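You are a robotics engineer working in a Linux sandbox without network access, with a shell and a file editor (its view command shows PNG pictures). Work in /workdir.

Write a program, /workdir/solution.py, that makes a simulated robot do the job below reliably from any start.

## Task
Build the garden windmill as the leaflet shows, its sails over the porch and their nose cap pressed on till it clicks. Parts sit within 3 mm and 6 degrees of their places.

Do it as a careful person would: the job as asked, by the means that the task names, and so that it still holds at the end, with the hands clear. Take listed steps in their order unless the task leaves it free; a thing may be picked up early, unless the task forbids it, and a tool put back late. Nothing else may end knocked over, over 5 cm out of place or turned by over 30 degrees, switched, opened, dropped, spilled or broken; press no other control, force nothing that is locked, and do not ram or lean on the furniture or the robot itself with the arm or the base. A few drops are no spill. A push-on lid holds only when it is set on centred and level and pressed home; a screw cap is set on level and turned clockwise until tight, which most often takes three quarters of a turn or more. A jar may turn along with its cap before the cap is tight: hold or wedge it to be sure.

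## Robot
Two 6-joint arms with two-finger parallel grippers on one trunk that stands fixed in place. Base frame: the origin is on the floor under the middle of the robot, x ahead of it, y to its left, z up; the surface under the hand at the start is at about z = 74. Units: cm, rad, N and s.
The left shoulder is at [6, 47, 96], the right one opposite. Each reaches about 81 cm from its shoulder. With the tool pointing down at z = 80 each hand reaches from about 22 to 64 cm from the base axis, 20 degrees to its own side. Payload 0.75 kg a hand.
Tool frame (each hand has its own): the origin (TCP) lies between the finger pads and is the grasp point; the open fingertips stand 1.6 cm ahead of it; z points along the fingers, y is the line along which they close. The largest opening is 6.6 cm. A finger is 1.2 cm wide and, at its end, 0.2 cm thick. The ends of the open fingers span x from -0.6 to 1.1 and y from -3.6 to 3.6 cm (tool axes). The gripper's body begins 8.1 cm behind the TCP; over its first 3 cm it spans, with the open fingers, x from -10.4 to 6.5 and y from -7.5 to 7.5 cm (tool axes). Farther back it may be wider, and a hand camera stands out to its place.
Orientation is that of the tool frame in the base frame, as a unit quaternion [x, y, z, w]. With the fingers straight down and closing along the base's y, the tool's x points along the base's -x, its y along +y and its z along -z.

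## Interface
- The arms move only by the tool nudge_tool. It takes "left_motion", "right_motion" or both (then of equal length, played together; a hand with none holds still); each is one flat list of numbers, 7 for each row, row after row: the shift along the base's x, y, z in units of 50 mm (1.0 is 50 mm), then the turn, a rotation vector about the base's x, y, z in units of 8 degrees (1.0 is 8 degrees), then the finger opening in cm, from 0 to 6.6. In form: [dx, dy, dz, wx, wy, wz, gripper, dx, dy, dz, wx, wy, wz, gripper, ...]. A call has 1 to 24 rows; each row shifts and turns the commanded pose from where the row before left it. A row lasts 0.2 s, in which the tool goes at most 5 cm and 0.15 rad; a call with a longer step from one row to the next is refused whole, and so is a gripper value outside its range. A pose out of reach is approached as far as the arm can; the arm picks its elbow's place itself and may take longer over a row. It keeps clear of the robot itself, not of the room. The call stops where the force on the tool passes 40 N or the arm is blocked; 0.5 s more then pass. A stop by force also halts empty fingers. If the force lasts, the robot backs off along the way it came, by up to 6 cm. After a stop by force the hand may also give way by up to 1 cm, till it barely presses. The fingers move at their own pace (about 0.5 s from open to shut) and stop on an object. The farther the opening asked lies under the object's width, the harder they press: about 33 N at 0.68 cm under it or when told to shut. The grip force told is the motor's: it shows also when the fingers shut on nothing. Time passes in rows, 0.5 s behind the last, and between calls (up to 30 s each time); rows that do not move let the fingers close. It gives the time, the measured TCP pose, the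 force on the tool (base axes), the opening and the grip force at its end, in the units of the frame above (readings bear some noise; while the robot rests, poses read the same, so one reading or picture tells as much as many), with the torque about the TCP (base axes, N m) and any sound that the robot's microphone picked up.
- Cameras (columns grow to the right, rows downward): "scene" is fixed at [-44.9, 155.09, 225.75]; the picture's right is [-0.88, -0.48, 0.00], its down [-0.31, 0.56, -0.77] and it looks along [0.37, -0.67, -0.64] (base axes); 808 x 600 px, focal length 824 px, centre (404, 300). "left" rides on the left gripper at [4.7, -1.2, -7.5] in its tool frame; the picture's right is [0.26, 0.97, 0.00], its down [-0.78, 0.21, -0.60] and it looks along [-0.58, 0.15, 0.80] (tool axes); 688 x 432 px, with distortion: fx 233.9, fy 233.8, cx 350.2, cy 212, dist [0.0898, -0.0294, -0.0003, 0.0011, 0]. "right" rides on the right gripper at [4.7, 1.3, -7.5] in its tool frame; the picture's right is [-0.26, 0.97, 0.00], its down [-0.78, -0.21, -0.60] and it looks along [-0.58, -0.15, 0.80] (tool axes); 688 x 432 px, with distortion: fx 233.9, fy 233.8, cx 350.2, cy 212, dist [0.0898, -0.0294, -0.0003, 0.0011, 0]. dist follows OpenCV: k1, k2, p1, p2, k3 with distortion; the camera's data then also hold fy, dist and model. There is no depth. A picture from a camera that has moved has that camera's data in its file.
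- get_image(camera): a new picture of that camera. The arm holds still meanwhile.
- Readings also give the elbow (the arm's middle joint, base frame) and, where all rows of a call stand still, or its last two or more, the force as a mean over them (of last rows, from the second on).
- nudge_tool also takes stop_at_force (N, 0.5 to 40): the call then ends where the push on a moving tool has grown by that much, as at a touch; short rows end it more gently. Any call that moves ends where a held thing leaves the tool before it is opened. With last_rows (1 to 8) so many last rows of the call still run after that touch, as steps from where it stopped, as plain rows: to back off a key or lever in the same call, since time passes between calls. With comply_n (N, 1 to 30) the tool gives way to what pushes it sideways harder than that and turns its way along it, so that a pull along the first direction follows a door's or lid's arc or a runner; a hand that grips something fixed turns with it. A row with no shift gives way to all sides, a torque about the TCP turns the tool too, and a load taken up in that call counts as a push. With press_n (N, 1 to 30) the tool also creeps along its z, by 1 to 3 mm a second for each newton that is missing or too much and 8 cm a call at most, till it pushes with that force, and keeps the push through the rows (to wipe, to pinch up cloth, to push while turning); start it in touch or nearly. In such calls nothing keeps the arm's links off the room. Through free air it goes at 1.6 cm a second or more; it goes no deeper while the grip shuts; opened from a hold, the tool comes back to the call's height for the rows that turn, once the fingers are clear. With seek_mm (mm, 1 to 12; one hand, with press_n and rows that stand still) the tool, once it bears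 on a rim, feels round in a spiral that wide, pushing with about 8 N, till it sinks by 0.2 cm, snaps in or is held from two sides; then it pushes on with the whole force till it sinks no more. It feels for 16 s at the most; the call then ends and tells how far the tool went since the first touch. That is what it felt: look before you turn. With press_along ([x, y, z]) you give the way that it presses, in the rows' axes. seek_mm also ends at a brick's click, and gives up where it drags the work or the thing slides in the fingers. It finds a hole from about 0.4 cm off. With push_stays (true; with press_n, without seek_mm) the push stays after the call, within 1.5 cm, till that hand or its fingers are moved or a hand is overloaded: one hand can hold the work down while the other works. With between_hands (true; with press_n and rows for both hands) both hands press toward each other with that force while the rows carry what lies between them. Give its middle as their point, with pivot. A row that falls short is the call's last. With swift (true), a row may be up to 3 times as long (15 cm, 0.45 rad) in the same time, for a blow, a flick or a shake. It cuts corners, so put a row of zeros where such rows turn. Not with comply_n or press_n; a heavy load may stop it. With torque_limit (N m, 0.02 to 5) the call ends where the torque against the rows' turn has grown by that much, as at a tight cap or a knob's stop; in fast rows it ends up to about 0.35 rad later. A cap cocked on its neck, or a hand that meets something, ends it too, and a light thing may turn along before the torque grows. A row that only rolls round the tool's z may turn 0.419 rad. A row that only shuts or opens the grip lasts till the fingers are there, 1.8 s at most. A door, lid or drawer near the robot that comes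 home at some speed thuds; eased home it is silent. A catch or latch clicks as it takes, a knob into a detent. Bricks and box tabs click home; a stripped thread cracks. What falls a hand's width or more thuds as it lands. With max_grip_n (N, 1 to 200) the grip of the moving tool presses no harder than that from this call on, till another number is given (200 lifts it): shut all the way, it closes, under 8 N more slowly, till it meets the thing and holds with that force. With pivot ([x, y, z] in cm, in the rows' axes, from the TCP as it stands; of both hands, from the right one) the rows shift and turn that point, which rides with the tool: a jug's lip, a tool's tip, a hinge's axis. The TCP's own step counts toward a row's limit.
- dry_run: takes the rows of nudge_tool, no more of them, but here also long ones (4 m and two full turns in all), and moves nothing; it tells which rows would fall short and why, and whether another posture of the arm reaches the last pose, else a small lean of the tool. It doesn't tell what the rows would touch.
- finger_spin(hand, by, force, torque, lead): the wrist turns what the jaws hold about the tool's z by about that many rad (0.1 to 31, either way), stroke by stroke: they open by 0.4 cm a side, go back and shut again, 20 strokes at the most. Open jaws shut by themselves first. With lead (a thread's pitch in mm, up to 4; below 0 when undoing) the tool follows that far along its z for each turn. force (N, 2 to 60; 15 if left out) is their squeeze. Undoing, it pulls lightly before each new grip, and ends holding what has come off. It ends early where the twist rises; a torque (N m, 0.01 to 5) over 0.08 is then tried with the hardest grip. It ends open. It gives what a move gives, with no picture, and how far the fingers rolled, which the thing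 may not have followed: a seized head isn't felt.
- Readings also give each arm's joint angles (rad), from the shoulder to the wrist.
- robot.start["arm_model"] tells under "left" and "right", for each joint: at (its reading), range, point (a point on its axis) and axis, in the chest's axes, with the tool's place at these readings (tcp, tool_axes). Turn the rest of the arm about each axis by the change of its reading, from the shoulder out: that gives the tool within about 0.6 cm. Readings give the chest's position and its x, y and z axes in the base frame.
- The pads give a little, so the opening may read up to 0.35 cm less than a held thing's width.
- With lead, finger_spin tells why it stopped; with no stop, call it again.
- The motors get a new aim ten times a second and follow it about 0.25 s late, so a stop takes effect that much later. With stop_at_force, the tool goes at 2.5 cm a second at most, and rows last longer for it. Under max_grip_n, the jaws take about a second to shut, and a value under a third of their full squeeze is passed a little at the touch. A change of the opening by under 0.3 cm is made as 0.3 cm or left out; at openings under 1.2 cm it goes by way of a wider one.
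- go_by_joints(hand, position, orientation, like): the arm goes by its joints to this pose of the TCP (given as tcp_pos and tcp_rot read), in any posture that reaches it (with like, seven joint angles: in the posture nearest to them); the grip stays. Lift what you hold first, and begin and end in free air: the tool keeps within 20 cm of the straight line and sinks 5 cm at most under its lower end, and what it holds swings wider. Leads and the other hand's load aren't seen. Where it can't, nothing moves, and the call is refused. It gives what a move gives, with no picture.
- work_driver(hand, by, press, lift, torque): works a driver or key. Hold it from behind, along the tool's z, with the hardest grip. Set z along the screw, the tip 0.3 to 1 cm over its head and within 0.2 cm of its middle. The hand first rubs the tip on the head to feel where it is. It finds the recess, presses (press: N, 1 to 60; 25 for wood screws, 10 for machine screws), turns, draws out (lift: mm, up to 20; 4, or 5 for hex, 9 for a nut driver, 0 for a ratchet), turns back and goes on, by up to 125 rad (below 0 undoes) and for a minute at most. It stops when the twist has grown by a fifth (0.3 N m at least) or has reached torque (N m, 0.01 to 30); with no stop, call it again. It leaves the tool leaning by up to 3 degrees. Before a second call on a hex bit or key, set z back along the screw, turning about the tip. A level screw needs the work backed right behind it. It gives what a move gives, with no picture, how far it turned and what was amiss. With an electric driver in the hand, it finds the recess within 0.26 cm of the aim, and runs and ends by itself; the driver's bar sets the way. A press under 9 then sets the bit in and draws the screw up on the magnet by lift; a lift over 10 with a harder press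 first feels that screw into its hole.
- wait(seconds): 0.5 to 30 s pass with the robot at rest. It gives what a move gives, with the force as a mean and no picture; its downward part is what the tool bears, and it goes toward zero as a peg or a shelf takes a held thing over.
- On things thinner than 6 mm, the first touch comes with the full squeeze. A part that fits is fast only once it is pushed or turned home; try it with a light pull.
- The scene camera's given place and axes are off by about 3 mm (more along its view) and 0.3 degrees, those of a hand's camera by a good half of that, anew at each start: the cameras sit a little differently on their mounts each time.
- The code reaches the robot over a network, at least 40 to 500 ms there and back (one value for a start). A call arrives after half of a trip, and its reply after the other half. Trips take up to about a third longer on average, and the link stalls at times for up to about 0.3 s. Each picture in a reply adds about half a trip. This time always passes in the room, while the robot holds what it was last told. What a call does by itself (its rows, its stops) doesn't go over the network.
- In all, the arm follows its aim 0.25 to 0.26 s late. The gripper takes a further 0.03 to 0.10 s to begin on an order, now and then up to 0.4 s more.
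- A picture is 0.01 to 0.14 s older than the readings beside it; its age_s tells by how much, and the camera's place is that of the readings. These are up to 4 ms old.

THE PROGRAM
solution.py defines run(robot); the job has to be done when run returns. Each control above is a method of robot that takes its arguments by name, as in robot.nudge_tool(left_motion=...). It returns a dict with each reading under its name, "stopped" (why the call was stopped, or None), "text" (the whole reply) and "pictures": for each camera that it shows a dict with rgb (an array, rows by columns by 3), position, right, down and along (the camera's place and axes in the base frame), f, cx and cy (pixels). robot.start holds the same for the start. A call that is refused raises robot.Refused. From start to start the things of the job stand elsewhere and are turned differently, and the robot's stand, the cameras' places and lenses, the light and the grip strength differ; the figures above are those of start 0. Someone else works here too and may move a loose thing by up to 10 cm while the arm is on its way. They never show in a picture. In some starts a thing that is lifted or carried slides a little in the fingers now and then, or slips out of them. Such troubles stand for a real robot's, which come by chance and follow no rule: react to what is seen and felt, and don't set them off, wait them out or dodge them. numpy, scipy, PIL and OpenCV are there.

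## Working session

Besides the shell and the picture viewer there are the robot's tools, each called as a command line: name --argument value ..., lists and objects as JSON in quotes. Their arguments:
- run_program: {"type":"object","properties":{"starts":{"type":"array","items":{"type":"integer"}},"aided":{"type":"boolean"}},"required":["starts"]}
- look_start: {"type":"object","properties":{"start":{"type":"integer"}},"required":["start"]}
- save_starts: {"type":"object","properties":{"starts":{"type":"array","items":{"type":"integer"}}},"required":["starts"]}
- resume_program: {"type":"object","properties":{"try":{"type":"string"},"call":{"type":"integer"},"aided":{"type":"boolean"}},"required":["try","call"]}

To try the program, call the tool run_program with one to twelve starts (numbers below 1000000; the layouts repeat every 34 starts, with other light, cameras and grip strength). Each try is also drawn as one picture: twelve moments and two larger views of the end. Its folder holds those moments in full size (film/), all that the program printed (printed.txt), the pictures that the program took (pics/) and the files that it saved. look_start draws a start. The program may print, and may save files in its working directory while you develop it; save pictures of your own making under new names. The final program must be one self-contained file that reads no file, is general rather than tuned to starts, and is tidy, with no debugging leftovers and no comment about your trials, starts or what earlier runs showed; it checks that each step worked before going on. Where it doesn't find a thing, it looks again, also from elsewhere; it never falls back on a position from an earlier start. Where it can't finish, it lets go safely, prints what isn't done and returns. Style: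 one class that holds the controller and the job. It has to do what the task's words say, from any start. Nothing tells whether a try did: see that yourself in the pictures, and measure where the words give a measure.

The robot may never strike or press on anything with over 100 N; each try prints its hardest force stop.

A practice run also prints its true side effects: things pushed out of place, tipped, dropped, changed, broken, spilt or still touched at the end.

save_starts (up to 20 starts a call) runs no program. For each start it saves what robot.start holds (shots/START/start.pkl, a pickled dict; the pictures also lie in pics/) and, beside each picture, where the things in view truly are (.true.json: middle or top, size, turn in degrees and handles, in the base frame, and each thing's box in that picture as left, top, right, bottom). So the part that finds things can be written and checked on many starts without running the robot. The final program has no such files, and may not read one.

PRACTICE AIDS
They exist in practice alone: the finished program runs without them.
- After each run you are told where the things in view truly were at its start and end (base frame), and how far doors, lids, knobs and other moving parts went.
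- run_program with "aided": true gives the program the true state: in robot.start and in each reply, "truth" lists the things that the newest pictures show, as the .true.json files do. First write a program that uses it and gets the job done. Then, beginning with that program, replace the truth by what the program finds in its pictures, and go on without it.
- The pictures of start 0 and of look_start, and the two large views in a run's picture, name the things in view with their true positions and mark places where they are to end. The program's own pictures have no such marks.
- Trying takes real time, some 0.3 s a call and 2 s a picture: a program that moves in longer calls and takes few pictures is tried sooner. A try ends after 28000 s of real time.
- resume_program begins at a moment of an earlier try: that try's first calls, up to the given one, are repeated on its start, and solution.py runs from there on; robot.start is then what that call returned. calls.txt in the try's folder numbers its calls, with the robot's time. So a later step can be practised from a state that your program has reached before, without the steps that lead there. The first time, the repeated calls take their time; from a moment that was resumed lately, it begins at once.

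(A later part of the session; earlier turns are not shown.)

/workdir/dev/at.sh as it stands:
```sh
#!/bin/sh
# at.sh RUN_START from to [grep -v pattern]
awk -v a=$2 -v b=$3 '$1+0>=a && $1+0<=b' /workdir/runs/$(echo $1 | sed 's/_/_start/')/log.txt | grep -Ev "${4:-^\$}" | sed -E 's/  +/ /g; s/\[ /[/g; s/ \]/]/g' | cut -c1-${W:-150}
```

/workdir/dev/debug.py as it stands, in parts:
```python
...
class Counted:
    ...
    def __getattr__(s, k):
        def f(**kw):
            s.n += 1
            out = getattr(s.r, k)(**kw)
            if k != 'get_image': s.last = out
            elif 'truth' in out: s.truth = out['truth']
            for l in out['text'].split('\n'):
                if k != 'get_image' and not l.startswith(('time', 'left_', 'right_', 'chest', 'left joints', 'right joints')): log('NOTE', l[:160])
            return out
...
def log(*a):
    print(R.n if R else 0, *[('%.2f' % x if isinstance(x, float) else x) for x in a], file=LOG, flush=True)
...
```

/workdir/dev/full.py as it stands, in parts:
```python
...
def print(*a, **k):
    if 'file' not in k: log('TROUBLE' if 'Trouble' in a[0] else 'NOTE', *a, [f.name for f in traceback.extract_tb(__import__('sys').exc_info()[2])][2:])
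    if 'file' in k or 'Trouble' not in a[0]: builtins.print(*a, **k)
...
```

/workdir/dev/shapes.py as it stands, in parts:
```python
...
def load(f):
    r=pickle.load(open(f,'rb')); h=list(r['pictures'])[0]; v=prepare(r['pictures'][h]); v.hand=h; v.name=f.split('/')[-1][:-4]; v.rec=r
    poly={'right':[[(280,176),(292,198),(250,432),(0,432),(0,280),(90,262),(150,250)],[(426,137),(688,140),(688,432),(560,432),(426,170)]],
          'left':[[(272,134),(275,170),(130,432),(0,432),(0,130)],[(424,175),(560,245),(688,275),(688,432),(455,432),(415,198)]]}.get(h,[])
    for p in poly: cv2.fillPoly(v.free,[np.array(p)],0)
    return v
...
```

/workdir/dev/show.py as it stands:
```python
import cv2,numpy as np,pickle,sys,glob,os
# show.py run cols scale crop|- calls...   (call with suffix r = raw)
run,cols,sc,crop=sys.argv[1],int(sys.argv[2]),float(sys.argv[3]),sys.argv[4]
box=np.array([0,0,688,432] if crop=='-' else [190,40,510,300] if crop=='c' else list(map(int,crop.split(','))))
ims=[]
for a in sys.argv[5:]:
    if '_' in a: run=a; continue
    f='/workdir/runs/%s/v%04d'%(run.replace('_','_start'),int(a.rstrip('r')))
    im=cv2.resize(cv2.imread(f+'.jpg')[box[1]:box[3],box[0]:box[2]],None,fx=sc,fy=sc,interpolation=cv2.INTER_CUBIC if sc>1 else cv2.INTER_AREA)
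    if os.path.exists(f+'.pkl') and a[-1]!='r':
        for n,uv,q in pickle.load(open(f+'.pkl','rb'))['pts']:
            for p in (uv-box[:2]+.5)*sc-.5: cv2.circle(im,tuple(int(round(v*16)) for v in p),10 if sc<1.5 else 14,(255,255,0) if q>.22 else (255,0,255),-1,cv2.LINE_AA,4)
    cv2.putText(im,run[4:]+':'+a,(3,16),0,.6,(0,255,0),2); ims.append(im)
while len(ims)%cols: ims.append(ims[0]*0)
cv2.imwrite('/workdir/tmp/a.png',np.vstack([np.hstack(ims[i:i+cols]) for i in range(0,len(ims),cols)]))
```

View /workdir/tmp/a.png

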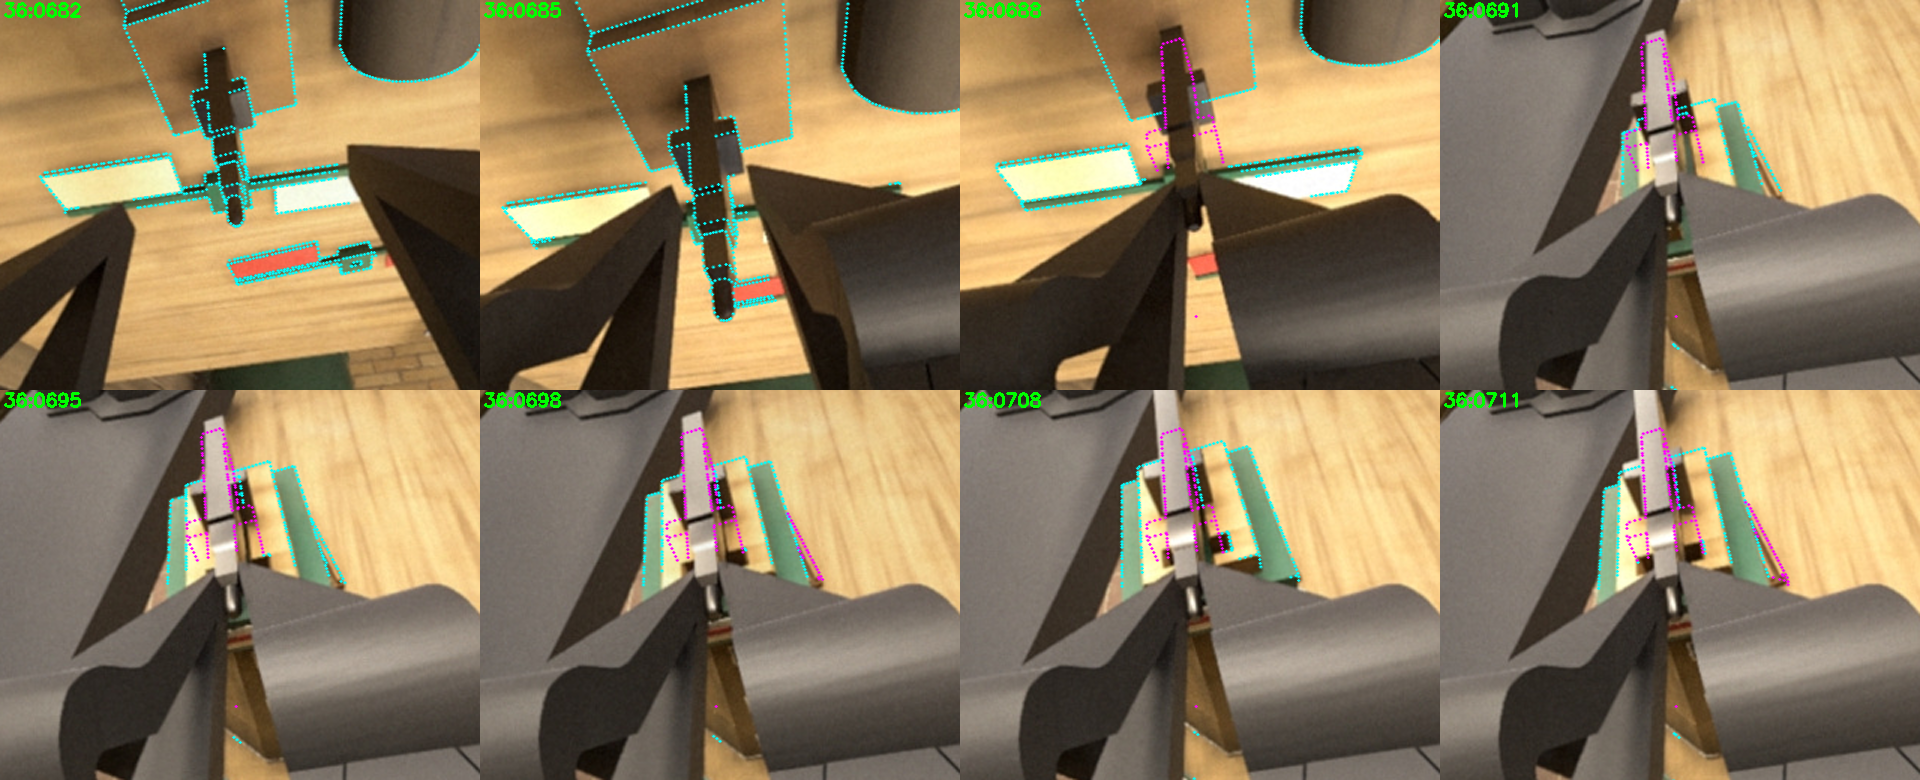

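```bash
cd /workdir; for s in 41 42 46; do echo "## $s"; grep -n "plan porch to foot" runs/036_start$s/log.txt | cut -d: -f2; a=$(grep "plan porch to foot" runs/036_start$s/log.txt | head -1 | cut -d' ' -f1); W=110 dev/at.sh 036_$s $a $((a+32)) | sed -E 's/ \[0. 0. 0.\]$//' | head -17; eval "c$s='$(ls runs/036_start$s/ | grep jpg | sed 's/[^0-9]//g' | awk -v a=$a '$1>a' | sed -n '3p;5p;12p;13p' | tr '\n' ' ')'"; done;  python dev/show.py 036_41 4 1.5 c $c41 036_42 $c42 036_46 $c46
```

```text
## 41
83 plan porch to foot skew 0.00 left 0.16 2.60 -0.17
312 plan porch to foot skew 0.00 left 0.39 2.60 0.34
83 look left dec:58 flo:48 red:48 foo:41
83 slid [-7.67 6.87 0.18]
83 site [40.02 10.56 -0.65] [] [] 5.79
83 ===== porch cpu 32
83 plan porch to foot skew 0.00 left 0.16 2.60 -0.17
85 look left flo:43 roo:49 blo:66 fin:55 por:63
88 look left flo:49 por:60 fin:58 roo:71
88 at grip [-0.01 0. 0.05 -0. -0. -0.]
91 look left flo:45 fin:55 red:49 por:57
91 held 2.50 [-0.03 0.02 -0.12 0. -0.01 -0.]
94 look left foo:45 rac:38 dec:51 rai7:30 por:49
98 look left foo:38 dec:53 rac:37 rai7:19 por:48
98 hover [0. 0. 0.75] [0.04 0.02 0.66 0. -0. 0.] [-0.02 0.01 0.01]
99 lower [-0.04 -0.03 0.41 -0. -0. 0.]
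100 lower [0.08 -0.01 0.42 0. -0. 0.]
101 lower [0.08 -0.01 0.41 0. -0. 0.]
106 look left foo:39 dec:55 rac:37 rai7:27 por:47
## 42
153 plan porch to foot skew 0.00 right 0.81 2.60 0.34
426 plan porch to foot skew 0.00 right 1.14 2.60 0.34
468 plan porch to foot skew 0.00 right 1.05 2.60 0.34
728 plan porch to foot skew 0.00 right 1.04 2.60 0.34
768 plan porch to foot skew 0.00 right 1.45 2.60 0.50
153 look left foo:49 rac:37 nos:64 rai4:5 rai2:4 por:78
153 left porch True [0.16 -0.19 0.08 0. 0. -0.01]
153 ===== porch cpu 54
153 plan porch to foot skew 0.00 right 0.81 2.60 0.34
156 look right foo:38 flo:61 roo:79 nos:75 por:78
159 look right flo:74 foo:30 por:78
159 at grip [0.14 0.06 0.02 0. 0.01 -0.01]
162 look right foo:38 nos:68 por:73
162 held 2.52 [-0.16 0.02 -0.02 0. -0. 0.]
164 look right foo:53 flo:36 roo:84 cre:61 nos:47 por:71
168 upset porch 1 [-0.03 -0.28 1. -0.04 0.02 0.01] 33.45 1.98
168 look right foo:51 flo:36 nos:60 por:71
168 hover [0. 0. 0.75] [0.51 0.76 4.49 0.01 -0.01 0.] [-0.15 -0.15 -0.15]
171 upset porch 1 [-0. -0.42 1.19 -0.04 -0.03 -0.01] 27.88 4.52
171 look right foo:48 flo:39 nos:65 por:62
171 hover [0. 0. 0.75] [0.52 0.18 4.44 0. -0.06 -0.02] [-0.3 -0.3 -0.3]
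174 look right foo:48 flo:45 nos:66 por:60
## 46
161 plan porch to foot skew 0.00 right 1.66 2.60 -0.17
428 plan porch to foot skew 0.00 right 2.19 2.60 -0.17
621 plan porch to foot skew 0.00 right 2.72 2.60 -0.17
161 look left flo:59 roo:66 nos:66 foo:47
161 slid [-8.81 1.1 -0.62]
161 site [33.03 1.91 -0.04] [] [] 10.78
161 ===== porch cpu 43
161 plan porch to foot skew 0.00 right 1.66 2.60 -0.17
164 look right red:49 cre:63 flo:56 roo:70 nos:53 por:52
167 look right red:51 cre:59 por:50 flo:47
167 at grip [0.08 0.15 0.23 -0. 0. 0.]
170 look right cre:64 red:49 fin:51 flo:38 por:48
170 held 2.48 [-0.07 -0.01 -0.27 -0. -0.01 0.]
172 look right foo:44 rac:35 dec:58 med:66 rai3:51 rai1:51 rai4:35 rai2:33 por:42
176 look right foo:40 rac:28 dec:54 med:66 rai3:60 rai1:54 rai4:41 rai2:40 por:43
176 hover [0. 0. 0.75] [-0.06 -0.04 0.69 -0. -0. -0.] [0.01 0. 0.01]
177 lower [-0.11 -0.03 0.47 0. 0.01 -0.]
178 lower [-0.08 -0.05 0.45 -0. 0. -0.01]
179 lower [-0.08 -0.03 0.44 -0. 0. -0.01]
184 look right foo:40 rac:37 dec:57 med:66 rai3:50 rai1:48 rai2:48 rai4:51 por:45
```

View /workdir/tmp/a.png

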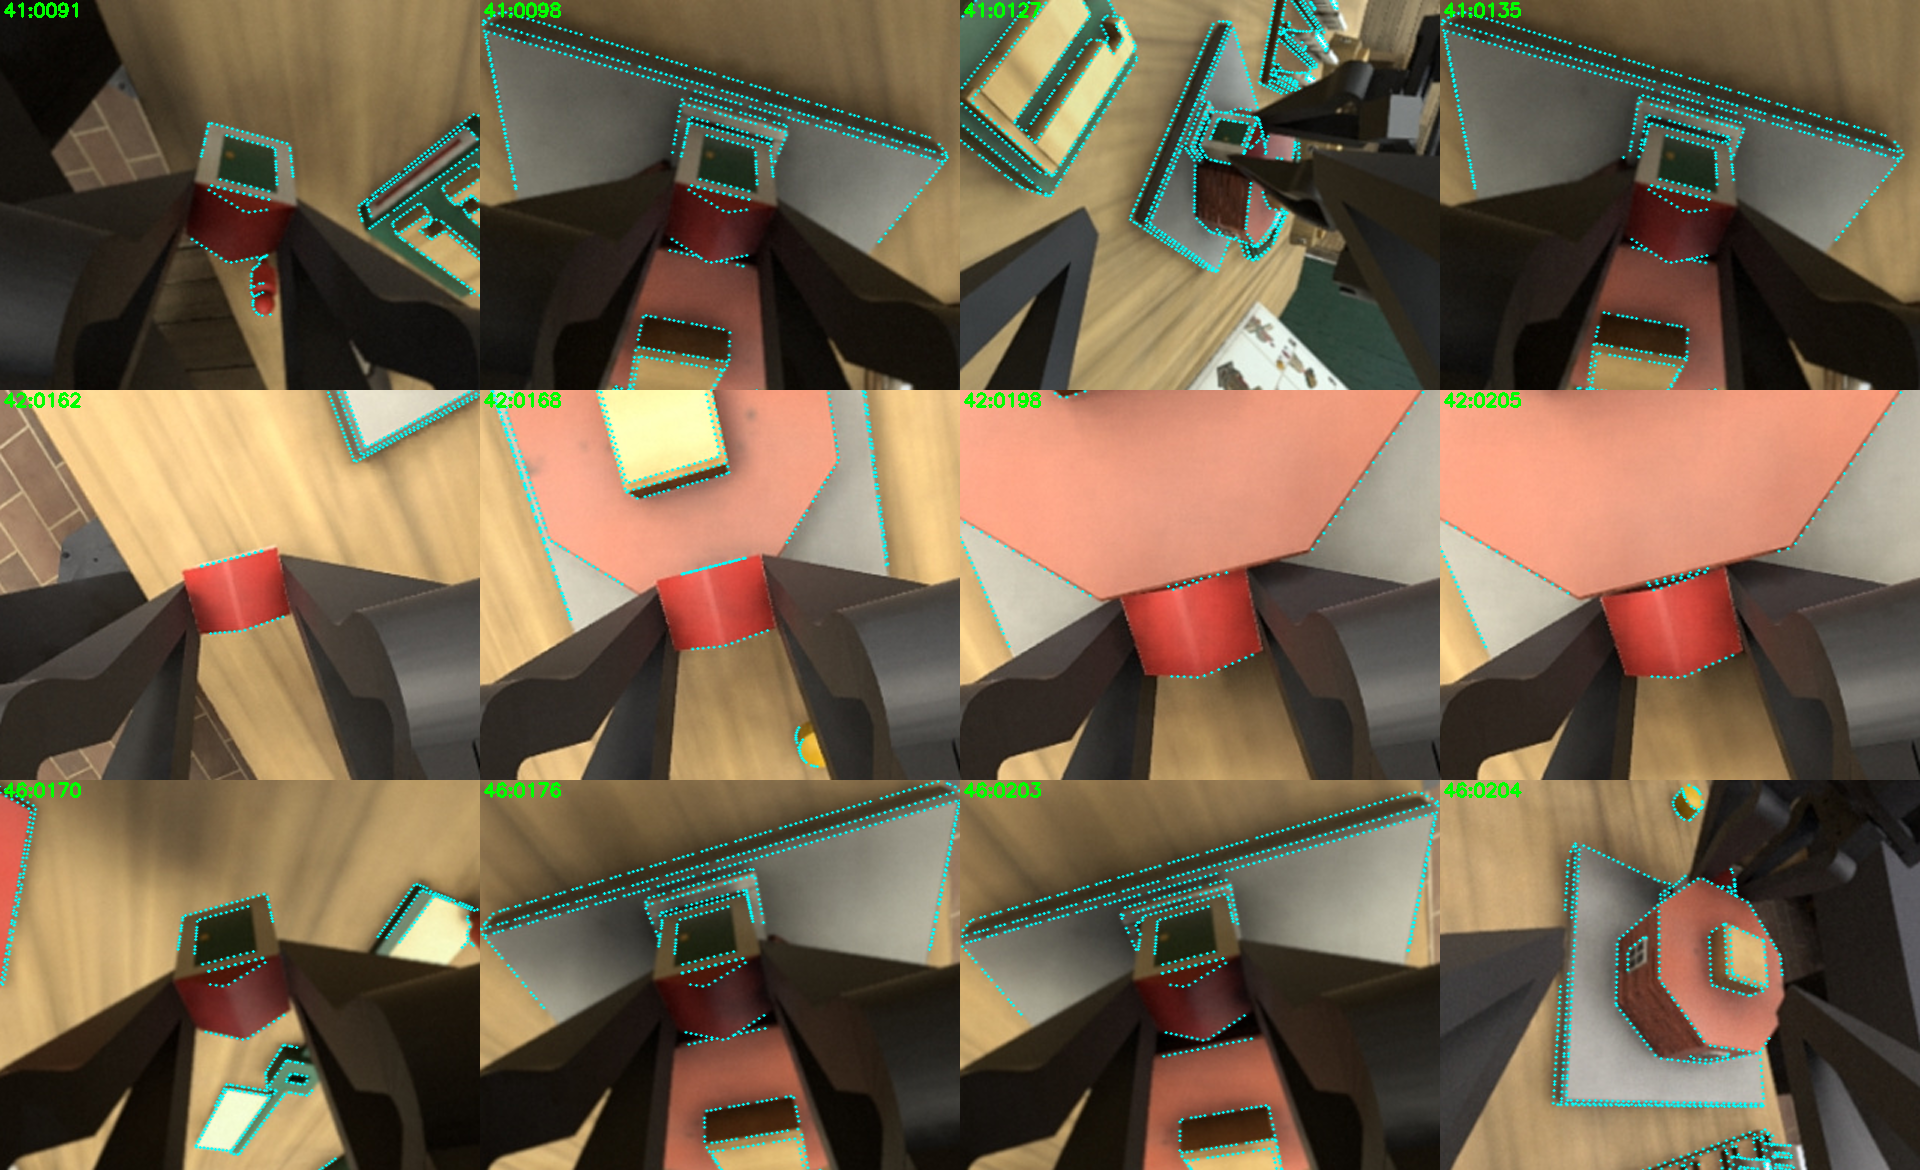

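```bash
cd /workdir; cat > dev/offs.py <<'E'
"""offs.py RUN(s) part...: scatter of offsets at which a part stalled (x) or went in (o)"""
import sys,glob,re,numpy as np,cv2
runs=sys.argv[1].split(','); parts=sys.argv[2:]; ims=[]
RIM=dict(porch=.5,railing=.77,deck=1.4,large=1.4,medium=1.4,small=1.4,floor=1.4,shaft=.8,roof=.8,cream=1.2,red=1.2,finial=1.1,nose=.9)
for part in parts:
    im=np.full((480,480,3),255,np.uint8); P=lambda p:(int(240+p[0]*600),int(240-p[1]*600)); tries=[]
    for k in range(-4,5): cv2.line(im,P((k/10,-1)),P((k/10,1)),(220 if k else 120,)*3); cv2.line(im,P((-1,k/10)),P((1,k/10)),(220 if k else 120,)*3)
    for i,f in enumerate(sorted(sum([glob.glob(f'/workdir/runs/{r}_start*/log.txt') for r in runs],[]))):
        s=f.split('start')[1].split('/')[0]; on=False; seq=[]; col=tuple(int(c) for c in cv2.applyColorMap(np.uint8([[i*77%256]]),cv2.COLORMAP_HSV)[0,0]*.75); n=0
        for l in open(f):
            t=l.split()
            if len(t)<2: continue
            if t[1]=='lower' and on: seq.append([float(x) for x in re.findall(r'-?\d+\.\d*',l)][:6])
            elif t[1] not in('look','upset','NOTE') and seq:
                a=np.array(seq); ok=a[-1,2]<(.45 if part=='nose' else .25); p=a[np.abs(a[:,2]-RIM.get(part,1.4)).argmin()] if ok else a[-1]; n+=1
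                if ok: cv2.circle(im,P(p),6,col,2); part=='railing' or cv2.putText(im,s,P(p+.01),0,.4,col,1); tries.append(n); n=0
                else: cv2.drawMarker(im,P(p),col,cv2.MARKER_TILTED_CROSS,8,1)
                seq=[]
            if t[1]=='plan': on=(t[2]==part or part=='peg' and t[2] in('deck','large','medium','small','floor')) and 'to None' not in l and 'to rack' not in l and 'to block' not in l
            if t[1]=='TROUBLE': on=False
    cv2.putText(im,part,(4,18),0,.6,(0,0,0),2); ims.append(im); print(part,'tries',np.bincount(tries))
while len(ims)%4 and len(ims)>4: ims.append(ims[0]*0)
cv2.imwrite('/workdir/tmp/a.png',np.vstack([np.hstack(ims[i:i+4]) for i in range(0,len(ims),4)]))
E
python dev/offs.py 036 porch railing peg shaft cream red nose finial
```

```text
porch tries [0 7 0 1 0 0 0 0 0 0 0 0 0 0 0 1 0 0 0 0 0 0 0 0 1 0 0 0 0 1]
railing tries [ 0 72  4  7  1]
peg tries [ 0 45  1]
shaft tries [0 6 0 1]
cream tries [0 6 0 1]
red tries [0 6 1]
nose tries [0 6]
finial tries [0 5]
```

View /workdir/tmp/a.png

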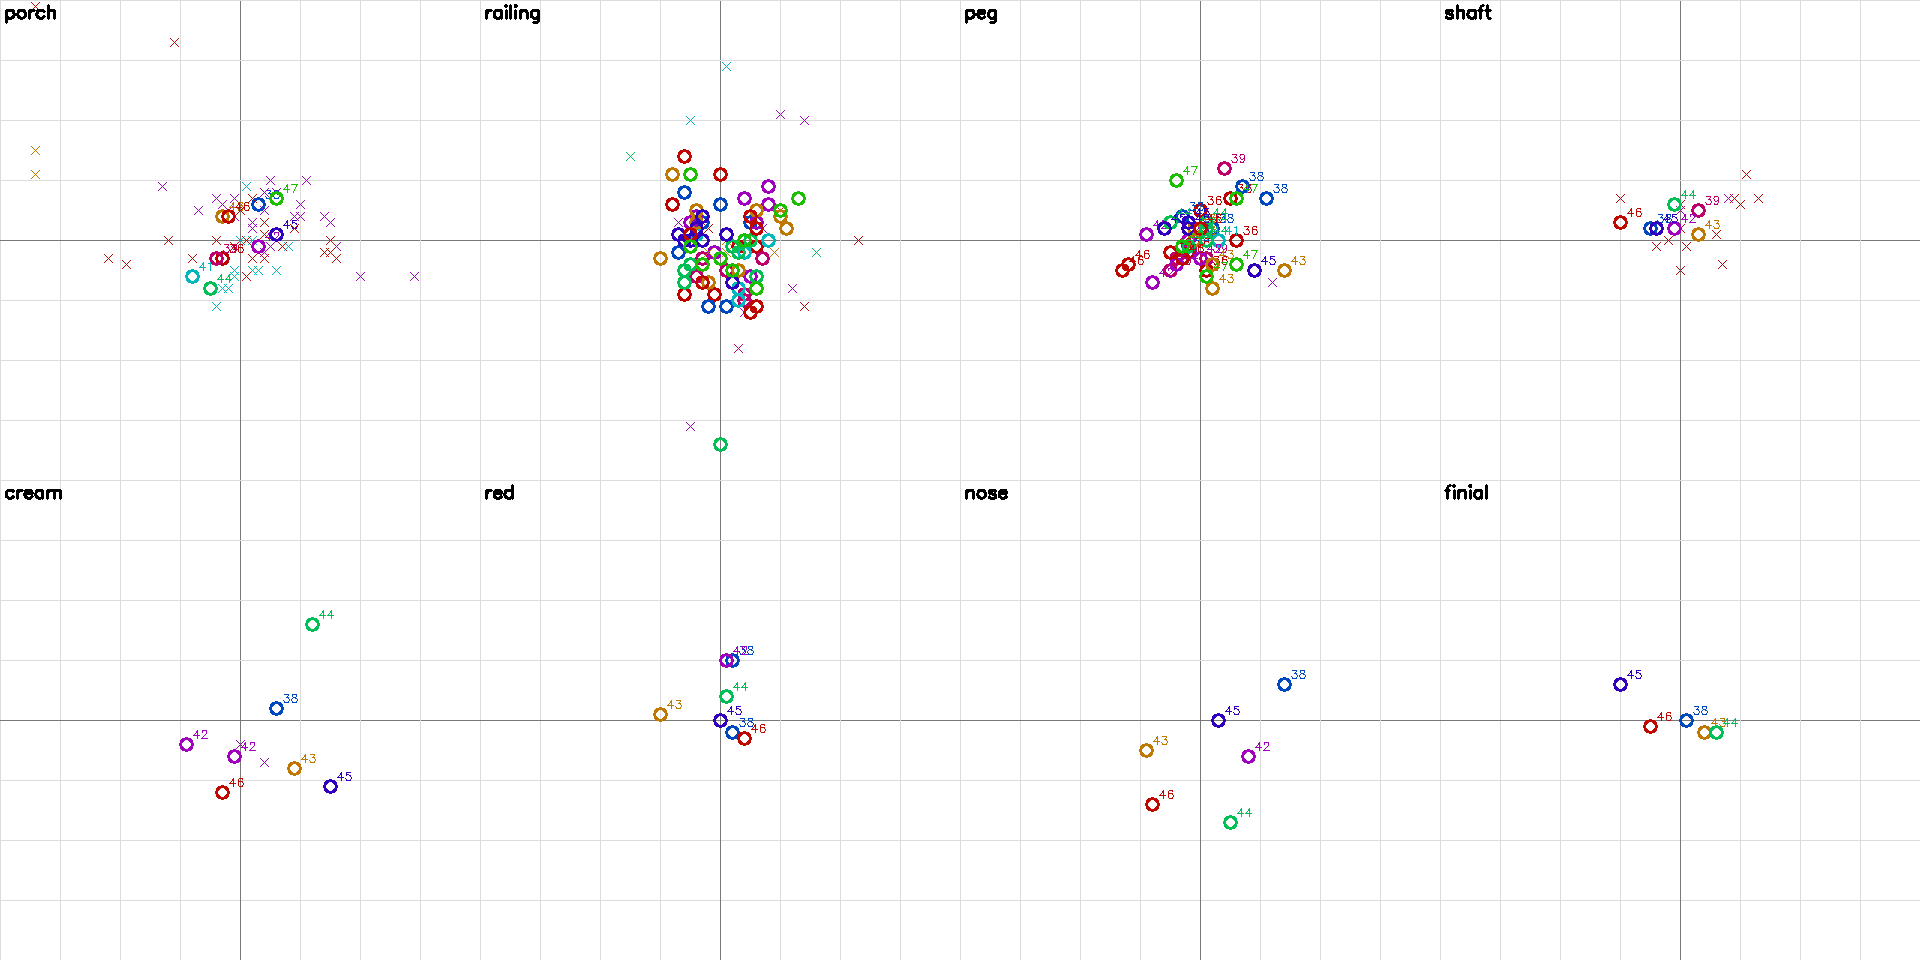

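```bash
cd /workdir; python - <<'E'
import glob,re,numpy as np,pickle
np.set_printoptions(precision=2,suppress=True,linewidth=200)
for f in sorted(glob.glob('runs/03[246]_start*/log.txt')):
    on=False; seq=[]; out=[]
    for l in open(f):
        t=l.split()
        if len(t)<2: continue
        if t[1]=='lower' and on: seq.append([float(x) for x in re.findall(r'-?\d+\.\d*',l)][:6])
        elif t[1] not in('look','upset','NOTE') and seq: out.append(seq[-1]); seq=[]
        if t[1] in('plan','TROUBLE') and out:
            a=np.array(out); d=f[:-7]; v=pickle.load(open([x for x in sorted(glob.glob(d+'v*.pkl')) if int(x[-8:-4])>call][2],'rb')); eye=(np.linalg.inv(v['parts']['porch'])@v['pose'])[:3,3]
            print(f[5:-8],call,g,'eye',eye.round(0),len(a),'z',a[:,2].min(),np.median(a[:,2]),'y',a[:,1].min(),a[:,1].max(),'rot',a[:,3:].mean(0)); out=[]
        if t[1]=='plan': on='porch to foot' in l; g=t[-4],t[-2],t[-1]; call=int(t[0])
        if t[1]=='TROUBLE': on=False
E
python dev/show.py 036_41 3 4.5 270,90,410,200 135r 135 036_46 203r 036_41 $(ls runs/036_start41/ | grep jpg | sed 's/[^0-9]//g' | awk '$1>312' | sed -n '5,7p' | tr '\n' ' ')
```

```text
036_start36 131 ('right', '2.60', '0.17') eye [ 1.  3. 12.] 1 z 0.06 0.06 y 0.03 0.03 rot [0. 0. 0.]
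036_start38 149 ('right', '2.60', '0.17') eye [ 1.  3. 12.] 1 z 0.05 0.05 y 0.11 0.11 rot [0. 0. 0.]
036_start39 132 ('left', '2.60', '0.17') eye [-1.  3. 12.] 1 z 0.04 0.04 y 0.04 0.04 rot [0. 0. 0.]
036_start41 83 ('left', '2.60', '-0.17') eye [ 1. -6. 10.] 14 z 0.38 0.44 y -0.11 0.09 rot [-0.   -0.01 -0.  ]
036_start41 312 ('left', '2.60', '0.34') eye [-1.  1. 12.] 1 z 0.02 0.02 y 0.04 0.04 rot [0. 0. 0.]
036_start42 153 ('right', '2.60', '0.34') eye [ 1.  1. 13.] 14 z 0.5 0.8 y -0.43 0.07 rot [ 0.01 -0.02 -0.01]
036_start42 468 ('right', '2.60', '0.34') eye [ 1.  1. 13.] 14 z 0.51 0.755 y -0.43 0.1 rot [ 0.01 -0.01 -0.  ]
036_start42 768 ('right', '2.60', '0.50') eye [ 1. -1. 13.] 1 z 0.03 0.03 y 0.06 0.06 rot [0. 0. 0.]
036_start43 143 ('right', '2.60', '-0.17') eye [-1. -6. 10.] 3 z 0.15 1.26 y 0.11 0.15 rot [0.03 0.02 0.01]
036_start43 225 ('left', '2.60', '-0.17') eye [ 1. -6. 10.] 1 z 0.06 0.06 y -0.08 -0.08 rot [ 0.   -0.01  0.  ]
036_start44 171 ('right', '2.60', '0.17') eye [ 1.  3. 11.] 1 z 0.04 0.04 y 0.04 0.04 rot [0. 0. 0.]
036_start45 119 ('right', '2.60', '0.17') eye [ 1.  3. 12.] 1 z 0.04 0.04 y 0.02 0.02 rot [0. 0. 0.]
036_start46 161 ('right', '2.60', '-0.17') eye [-1. -6. 10.] 14 z 0.44 0.475 y -0.04 0.11 rot [ 0.01 -0.   -0.  ]
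036_start46 428 ('right', '2.60', '-0.17') eye [-1. -5. 10.] 8 z 0.48 0.62 y -0.06 0.39 rot [ 0. -0. -0.]
036_start46 621 ('right', '2.60', '-0.17') eye [-1. -6. 10.] 2 z 0.24 0.28 y 0.01 0.03 rot [0. 0. 0.]
036_start47 195 ('right', '2.60', '0.17') eye [ 1.  3. 12.] 1 z 0.14 0.14 y 0.08 0.08 rot [0. 0. 0.]
```

View /workdir/tmp/a.png

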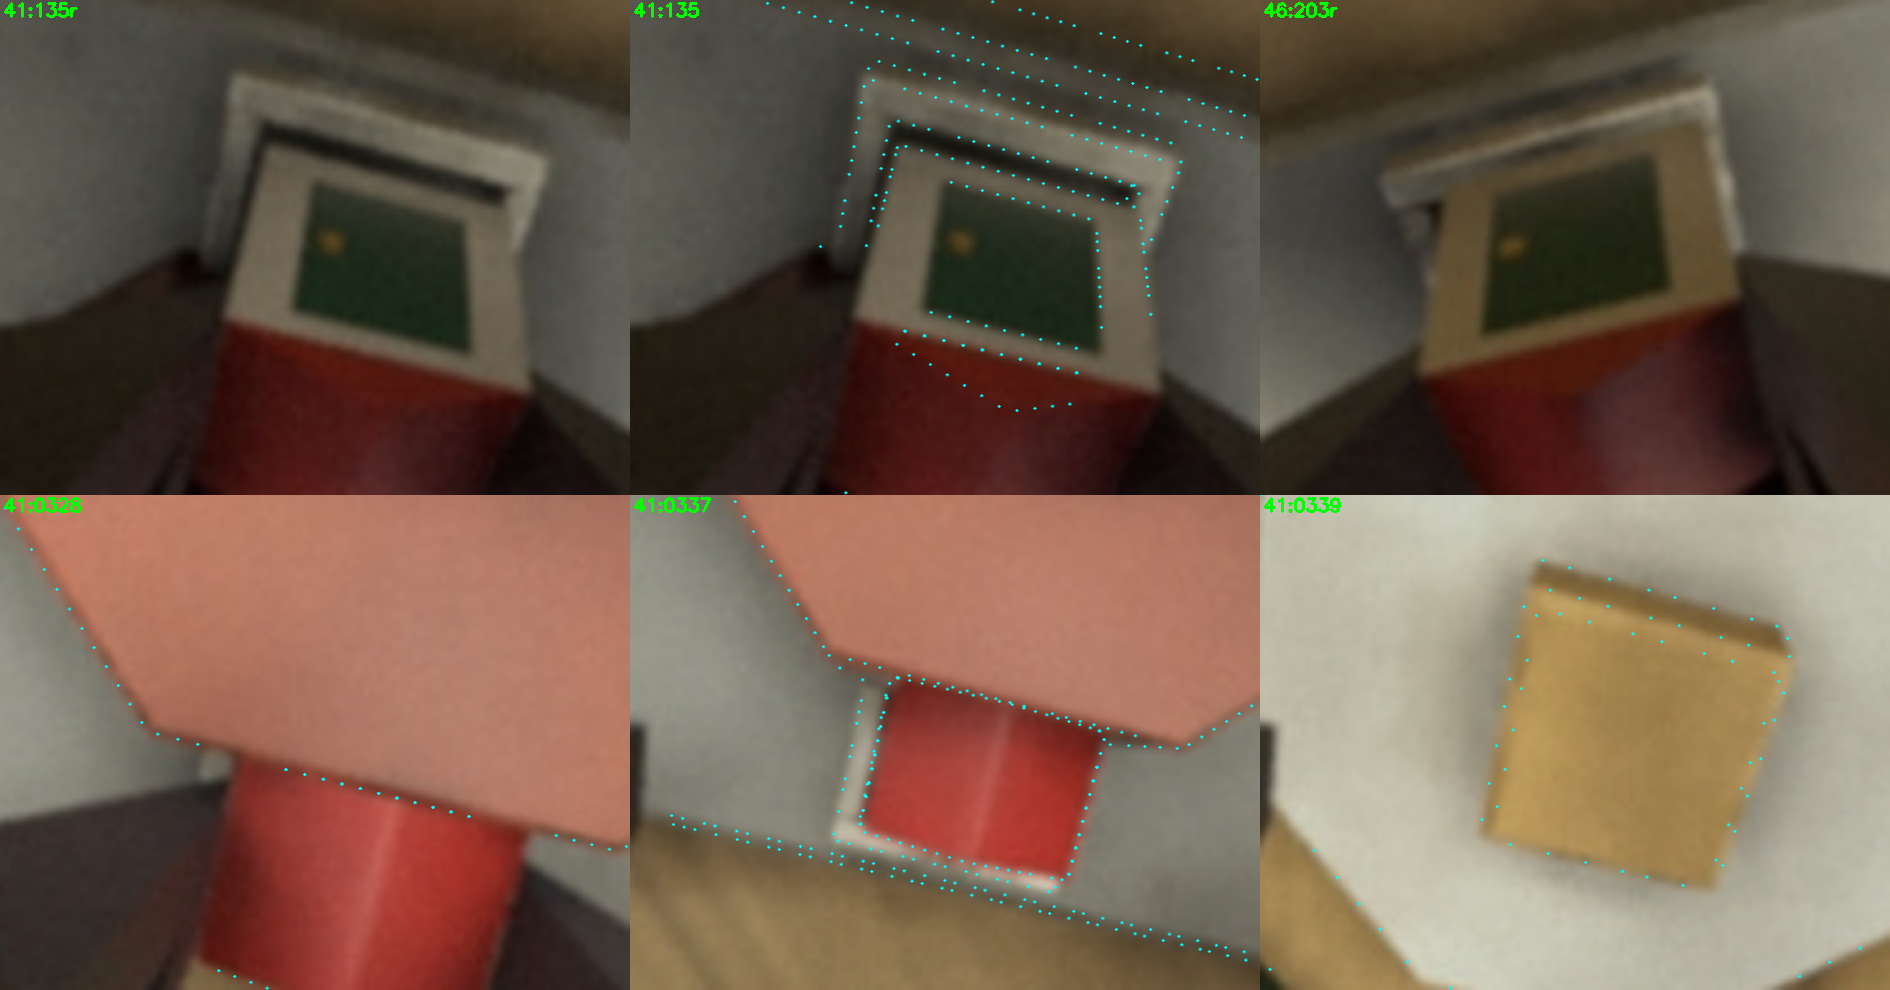

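```bash
cd /workdir; export W=120; dev/at.sh 036_42 1275 1322 ' (lower|hover|at grip|=====) '; dev/at.sh 036_47 640 660 ' (lower|hover|at grip|=====) '; dev/at.sh 036_39 638 672 | sed -E 's/ \[0. 0. 0.\]$//'| head -32
```

```text
1275 NOTE stops so far: 2, the hardest at 48 N
1276 NOTE stops so far: 2, the hardest at 48 N
1277 NOTE stops so far: 2, the hardest at 48 N
1278 NOTE stops so far: 2, the hardest at 48 N
1279 NOTE stops so far: 2, the hardest at 48 N
1280 look left dec:36 cre:69 red:58 rai4:43 rai2:49 rai3:51 rac:14 rai7:55 rai8:39 rai5:48 rai6:50 rai1:42 nos:64 roo:77
1280 left large True [0.04 -0.03 0.03 -0. 0. -0.]
1280 plan medium to large skew 0.00 left 1.02 3.00 0.64
1281 NOTE stops so far: 2, the hardest at 48 N
1282 look left med:50
1283 NOTE stops so far: 2, the hardest at 48 N
1284 NOTE stops so far: 2, the hardest at 48 N
1285 look left med:52
1286 NOTE stops so far: 2, the hardest at 48 N
1287 NOTE stops so far: 2, the hardest at 48 N
1287 NOTE stopped in row 8 (left hand): the held thing left the tool; the commanded pose is now the measured one
1287 TROUBLE Trouble with the medium: the move was cut short (stopped in row 8 (left hand): the held thing left the tool
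1288 NOTE stops so far: 2, the hardest at 48 N
1289 NOTE stops so far: 2, the hardest at 48 N
1290 NOTE stops so far: 2, the hardest at 48 N
1291 NOTE stops so far: 2, the hardest at 48 N
1292 NOTE stops so far: 2, the hardest at 48 N
1293 look left sma:79 med:2
1294 NOTE stops so far: 2, the hardest at 48 N
1295 look left dec:33 rai2:43 rai3:55 foo:26 med:3
1295 review medium -2
1296 NOTE stops so far: 2, the hardest at 48 N
1297 NOTE stops so far: 2, the hardest at 48 N
1299 NOTE stops so far: 2, the hardest at 48 N
1300 NOTE stops so far: 2, the hardest at 48 N
1302 NOTE stops so far: 2, the hardest at 48 N
1303 cand pale [71.72 31.24] 109.59 0.12 0.44 1.00
1303 cand pale [71.7 31.16] -157.51 0.13 0.44 1.00
1303 cand pale [71.72 31.12] -158.14 0.13 0.43 1.00
1303 facing medium [0. 335.6]
1303 plan medium to large skew 0.00 left 1.29 3.00 -0.77
1304 NOTE stops so far: 2, the hardest at 48 N
1305 NOTE stops so far: 2, the hardest at 48 N
1306 look left med:59
1307 NOTE stops so far: 2, the hardest at 48 N
1308 NOTE stops so far: 2, the hardest at 48 N
1309 look left med:63
1310 NOTE stops so far: 2, the hardest at 48 N
1311 NOTE stops so far: 2, the hardest at 48 N
1311 NOTE stopped in row 8 (left hand): the held thing left the tool; the commanded pose is now the measured one
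1311 TROUBLE Trouble with the medium: the move was cut short (stopped in row 8 (left hand): the held thing left the tool
1312 NOTE stops so far: 2, the hardest at 48 N
1313 NOTE stops so far: 2, the hardest at 48 N
1314 NOTE stops so far: 2, the hardest at 48 N
1315 NOTE stops so far: 2, the hardest at 48 N
1316 NOTE stops so far: 2, the hardest at 48 N
1317 look left med:2
1318 NOTE stops so far: 2, the hardest at 48 N
1319 look left rac:57 foo:24 dec:42 lar:66 rai3:47 rai4:32 rai2:45 sma:76 med:1
1319 review medium -2
1320 NOTE stops so far: 2, the hardest at 48 N
1322 NOTE stops so far: 2, the hardest at 48 N
640 look left dec:33 med:53 lar:50 cre:66 rai3:56 rai8:57 flo:55 rai2:61 rai7:69 rai4:15 sma:53
640 left small True [0.01 0.06 0.02 0. 0.01 0.]
640 plan floor to small skew 0.00 right 3.15 3.70 0.17
644 look right blo:54 cre:63 sha:51 fin:46 foo:31 flo:49
647 look right flo:47 cre:63 blo:49 fin:50 foo:18
650 look right cre:67 blo:44 foo:45 fin:49 flo:47
650 held 3.70 [-0.16 0.01 -0.01 -0. 0. 0.]
651 NOTE stopped in row 5 (right hand): the held thing left the tool; the commanded pose is now the measured one
651 TROUBLE Trouble with the floor: the move was cut short (stopped in row 5 (right hand): the held thing left the tool;
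657 look right dec:40 foo:12 blo:57 rai2:58 red:44 sha:36 cre:54 rai1:58 lar:63 rai3:43 fin:37 roo:21 flo:1
659 look right foo:26 dec:40 sma:50 med:36 lar:43 rai8:49 rai7:44 rai6:51 rai1:46 flo:1
659 review floor -2
638 look right flo:59 sma:66 cre:70 sha:45
638 left shaft True [-0.01 0. 0.01 -0. -0. 0.]
638 ===== roof cpu 83
638 plan roof to floor skew 0.00 right 0.61 5.80 -0.64
641 look right foo:41 dec:61 cre:81 sha:39 lar:17 flo:47 med:30 sma:29 rac:59 rai3:39 rai2:61 rai4:43 por:25 rai1:8 roo:
644 look right roo:32 foo:35 dec:60 cre:75 med:26 sma:26 rai3:32 rac:55 flo:45 rai2:50 rai4:37 por:16 rai1:9
644 at grip [-0.03 -0.14 -0.05 0. 0. -0.]
647 upset roof 0.30 [-0.02 0.09 -0.59 0.01 0.01 0.01] 70.29 18.98
647 look right dec:63 cre:80 sha:44 lar:18 flo:48 med:30 sma:30 rai3:42 rac:48 rai2:50 rai4:54 por:17 rai1:15 roo:34
647 held 5.71 [0.4 0.02 0.49 -0.01 -0. -0.]
650 upset roof 0.30 [0.01 0.08 -0.29 -0.05 -0. -0.] 67.83 36.51
650 look right flo:41 cre:71 sha:24 nos:51 roo:32
654 look right flo:31 cre:71 sha:49 nos:64 roo:31
654 hover [0. 0. 1.85] [0.03 0.02 1.83 0. 0. -0.] [0.01 -0.04 -0.06]
655 lower [0.04 0.08 1.59 0. 0. -0.01] [-0. 0. 0.]
656 lower [-0.05 -0.06 1.35 -0. 0. 0.] [-0. 0. 0.]
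657 lower [-0.01 -0.01 1.27 0. 0.01 -0.] [-0. 0. 0.]
658 lower [0.03 0.11 1.13 0.01 0.01 -0.01] [-0. 0. 0.]
659 lower [-0.03 0.13 1.14 0.01 0. 0.] [-0. 0. 0.]
660 lower [-0.03 0.17 1.14 0.02 0. 0.] [-0. 0. 0.]
664 look right flo:29 sha:23 cre:74 nos:67 roo:6
664 hover [0. 0. 1.54] [0.25 -0.09 1.38 0. 0. -0.01] [0.01 -0.04 -0.06]
666 look right flo:29 sha:27 cre:71 nos:63 roo:4
666 hover [0. 0. 1.54] [0. -0.07 1.45 -0. -0. -0.] [0.01 -0.04 -0.06]
667 lower [0.04 0.01 1.21 0. -0. -0.]
668 lower [0.07 0.05 1.17 0.01 0. 0.]
669 lower [0.04 0.12 1.16 0.01 0.01 -0.]
```

```bash
cd /workdir; sed -i "s/'left joints', 'right joints'/'left joints', 'right joints', 'stops so far'/" dev/debug.py; sed -i 's/| grep -Ev/| grep -v "stops so far" | grep -Ev/' dev/at.sh; python dev/show.py 036_39 4 1.1 130,10,570,300 644 647 650 654 664r 746 036_42 1285 1309 2>/dev/null || python dev/show.py 036_39 4 1.1 130,10,570,300 644 647 650 654 664r 766 036_42 1285 1309; python - <<'E'
import glob,re,numpy as np
for f in sorted(glob.glob('/workdir/runs/036_start*/log.txt')):
    held=None; out=[]; n=0
    for l in open(f):
        t=l.split()
        if len(t)<3: continue
        if t[1]=='plan': part=' '.join(t[2:t.index('to')]); held=None; n+=1; stage=0
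        if t[1]=='at' and n: held=part; c0=int(t[0])
        if t[1] in('left','TROUBLE'): held=None
        if t[1]=='lower': stage=1
        if t[1]=='upset' and held and held in l and not stage:
            v=[float(x) for x in l[l.index('[')+1:l.index(']')].split()]; out.append('%s@%d(%.1f,%.1f,%.1f r%.2f)'%(held[:4],int(t[0])-c0,*v[:3],np.linalg.norm(v[3:])))
    print(f[-10:-8],n,*out)
E
```

```text
36 23 porc@3(0.2,0.1,-0.0 r0.08) rail@6(-0.1,0.0,-0.0 r0.03) larg@6(0.0,-0.0,-0.5 r0.01) medi@6(-0.0,-0.2,-0.4 r0.03)
37 1
38 25 rail@21(0.9,0.1,-0.1 r0.16) rail@9(-0.0,-0.1,0.1 r0.03)
39 19 rail@13(0.0,-0.1,-0.0 r0.05) larg@6(0.0,0.0,-0.6 r0.00) roof@3(-0.0,0.1,-0.6 r0.02) roof@6(0.0,0.1,-0.3 r0.05)
40 1
41 19
42 31 porc@9(-0.0,-0.3,1.0 r0.05) porc@12(-0.0,-0.4,1.2 r0.05) porc@9(-0.0,-0.3,1.3 r0.03) porc@12(-0.0,-0.6,0.9 r0.07) porc@9(-0.0,-0.2,1.1 r0.04) porc@12(0.0,0.1,1.1 r0.21) porc@9(-0.0,-0.2,1.1 r0.05) porc@12(-0.0,-0.2,1.0 r0.01) rail@13(0.1,0.1,-0.3 r0.06) smal@6(0.4,0.0,-0.1 r0.07) floo@6(0.0,0.2,-0.3 r0.04) roof@6(-0.0,0.0,-0.6 r0.07) crea@14(-0.0,-0.0,-0.2 r0.02)
43 26 rail@5(-0.0,0.0,-0.0 r0.01) rail@9(0.0,0.1,0.1 r0.04) red@7(-0.3,-0.0,0.0 r0.01)
44 23
45 23
46 36 rail@13(0.0,-0.1,0.0 r0.04) crea@18(-0.1,-0.0,-0.2 r0.01)
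47 27 rail@5(0.0,0.1,0.0 r0.04) medi@5(0.0,-0.0,-0.4 r0.00)
```

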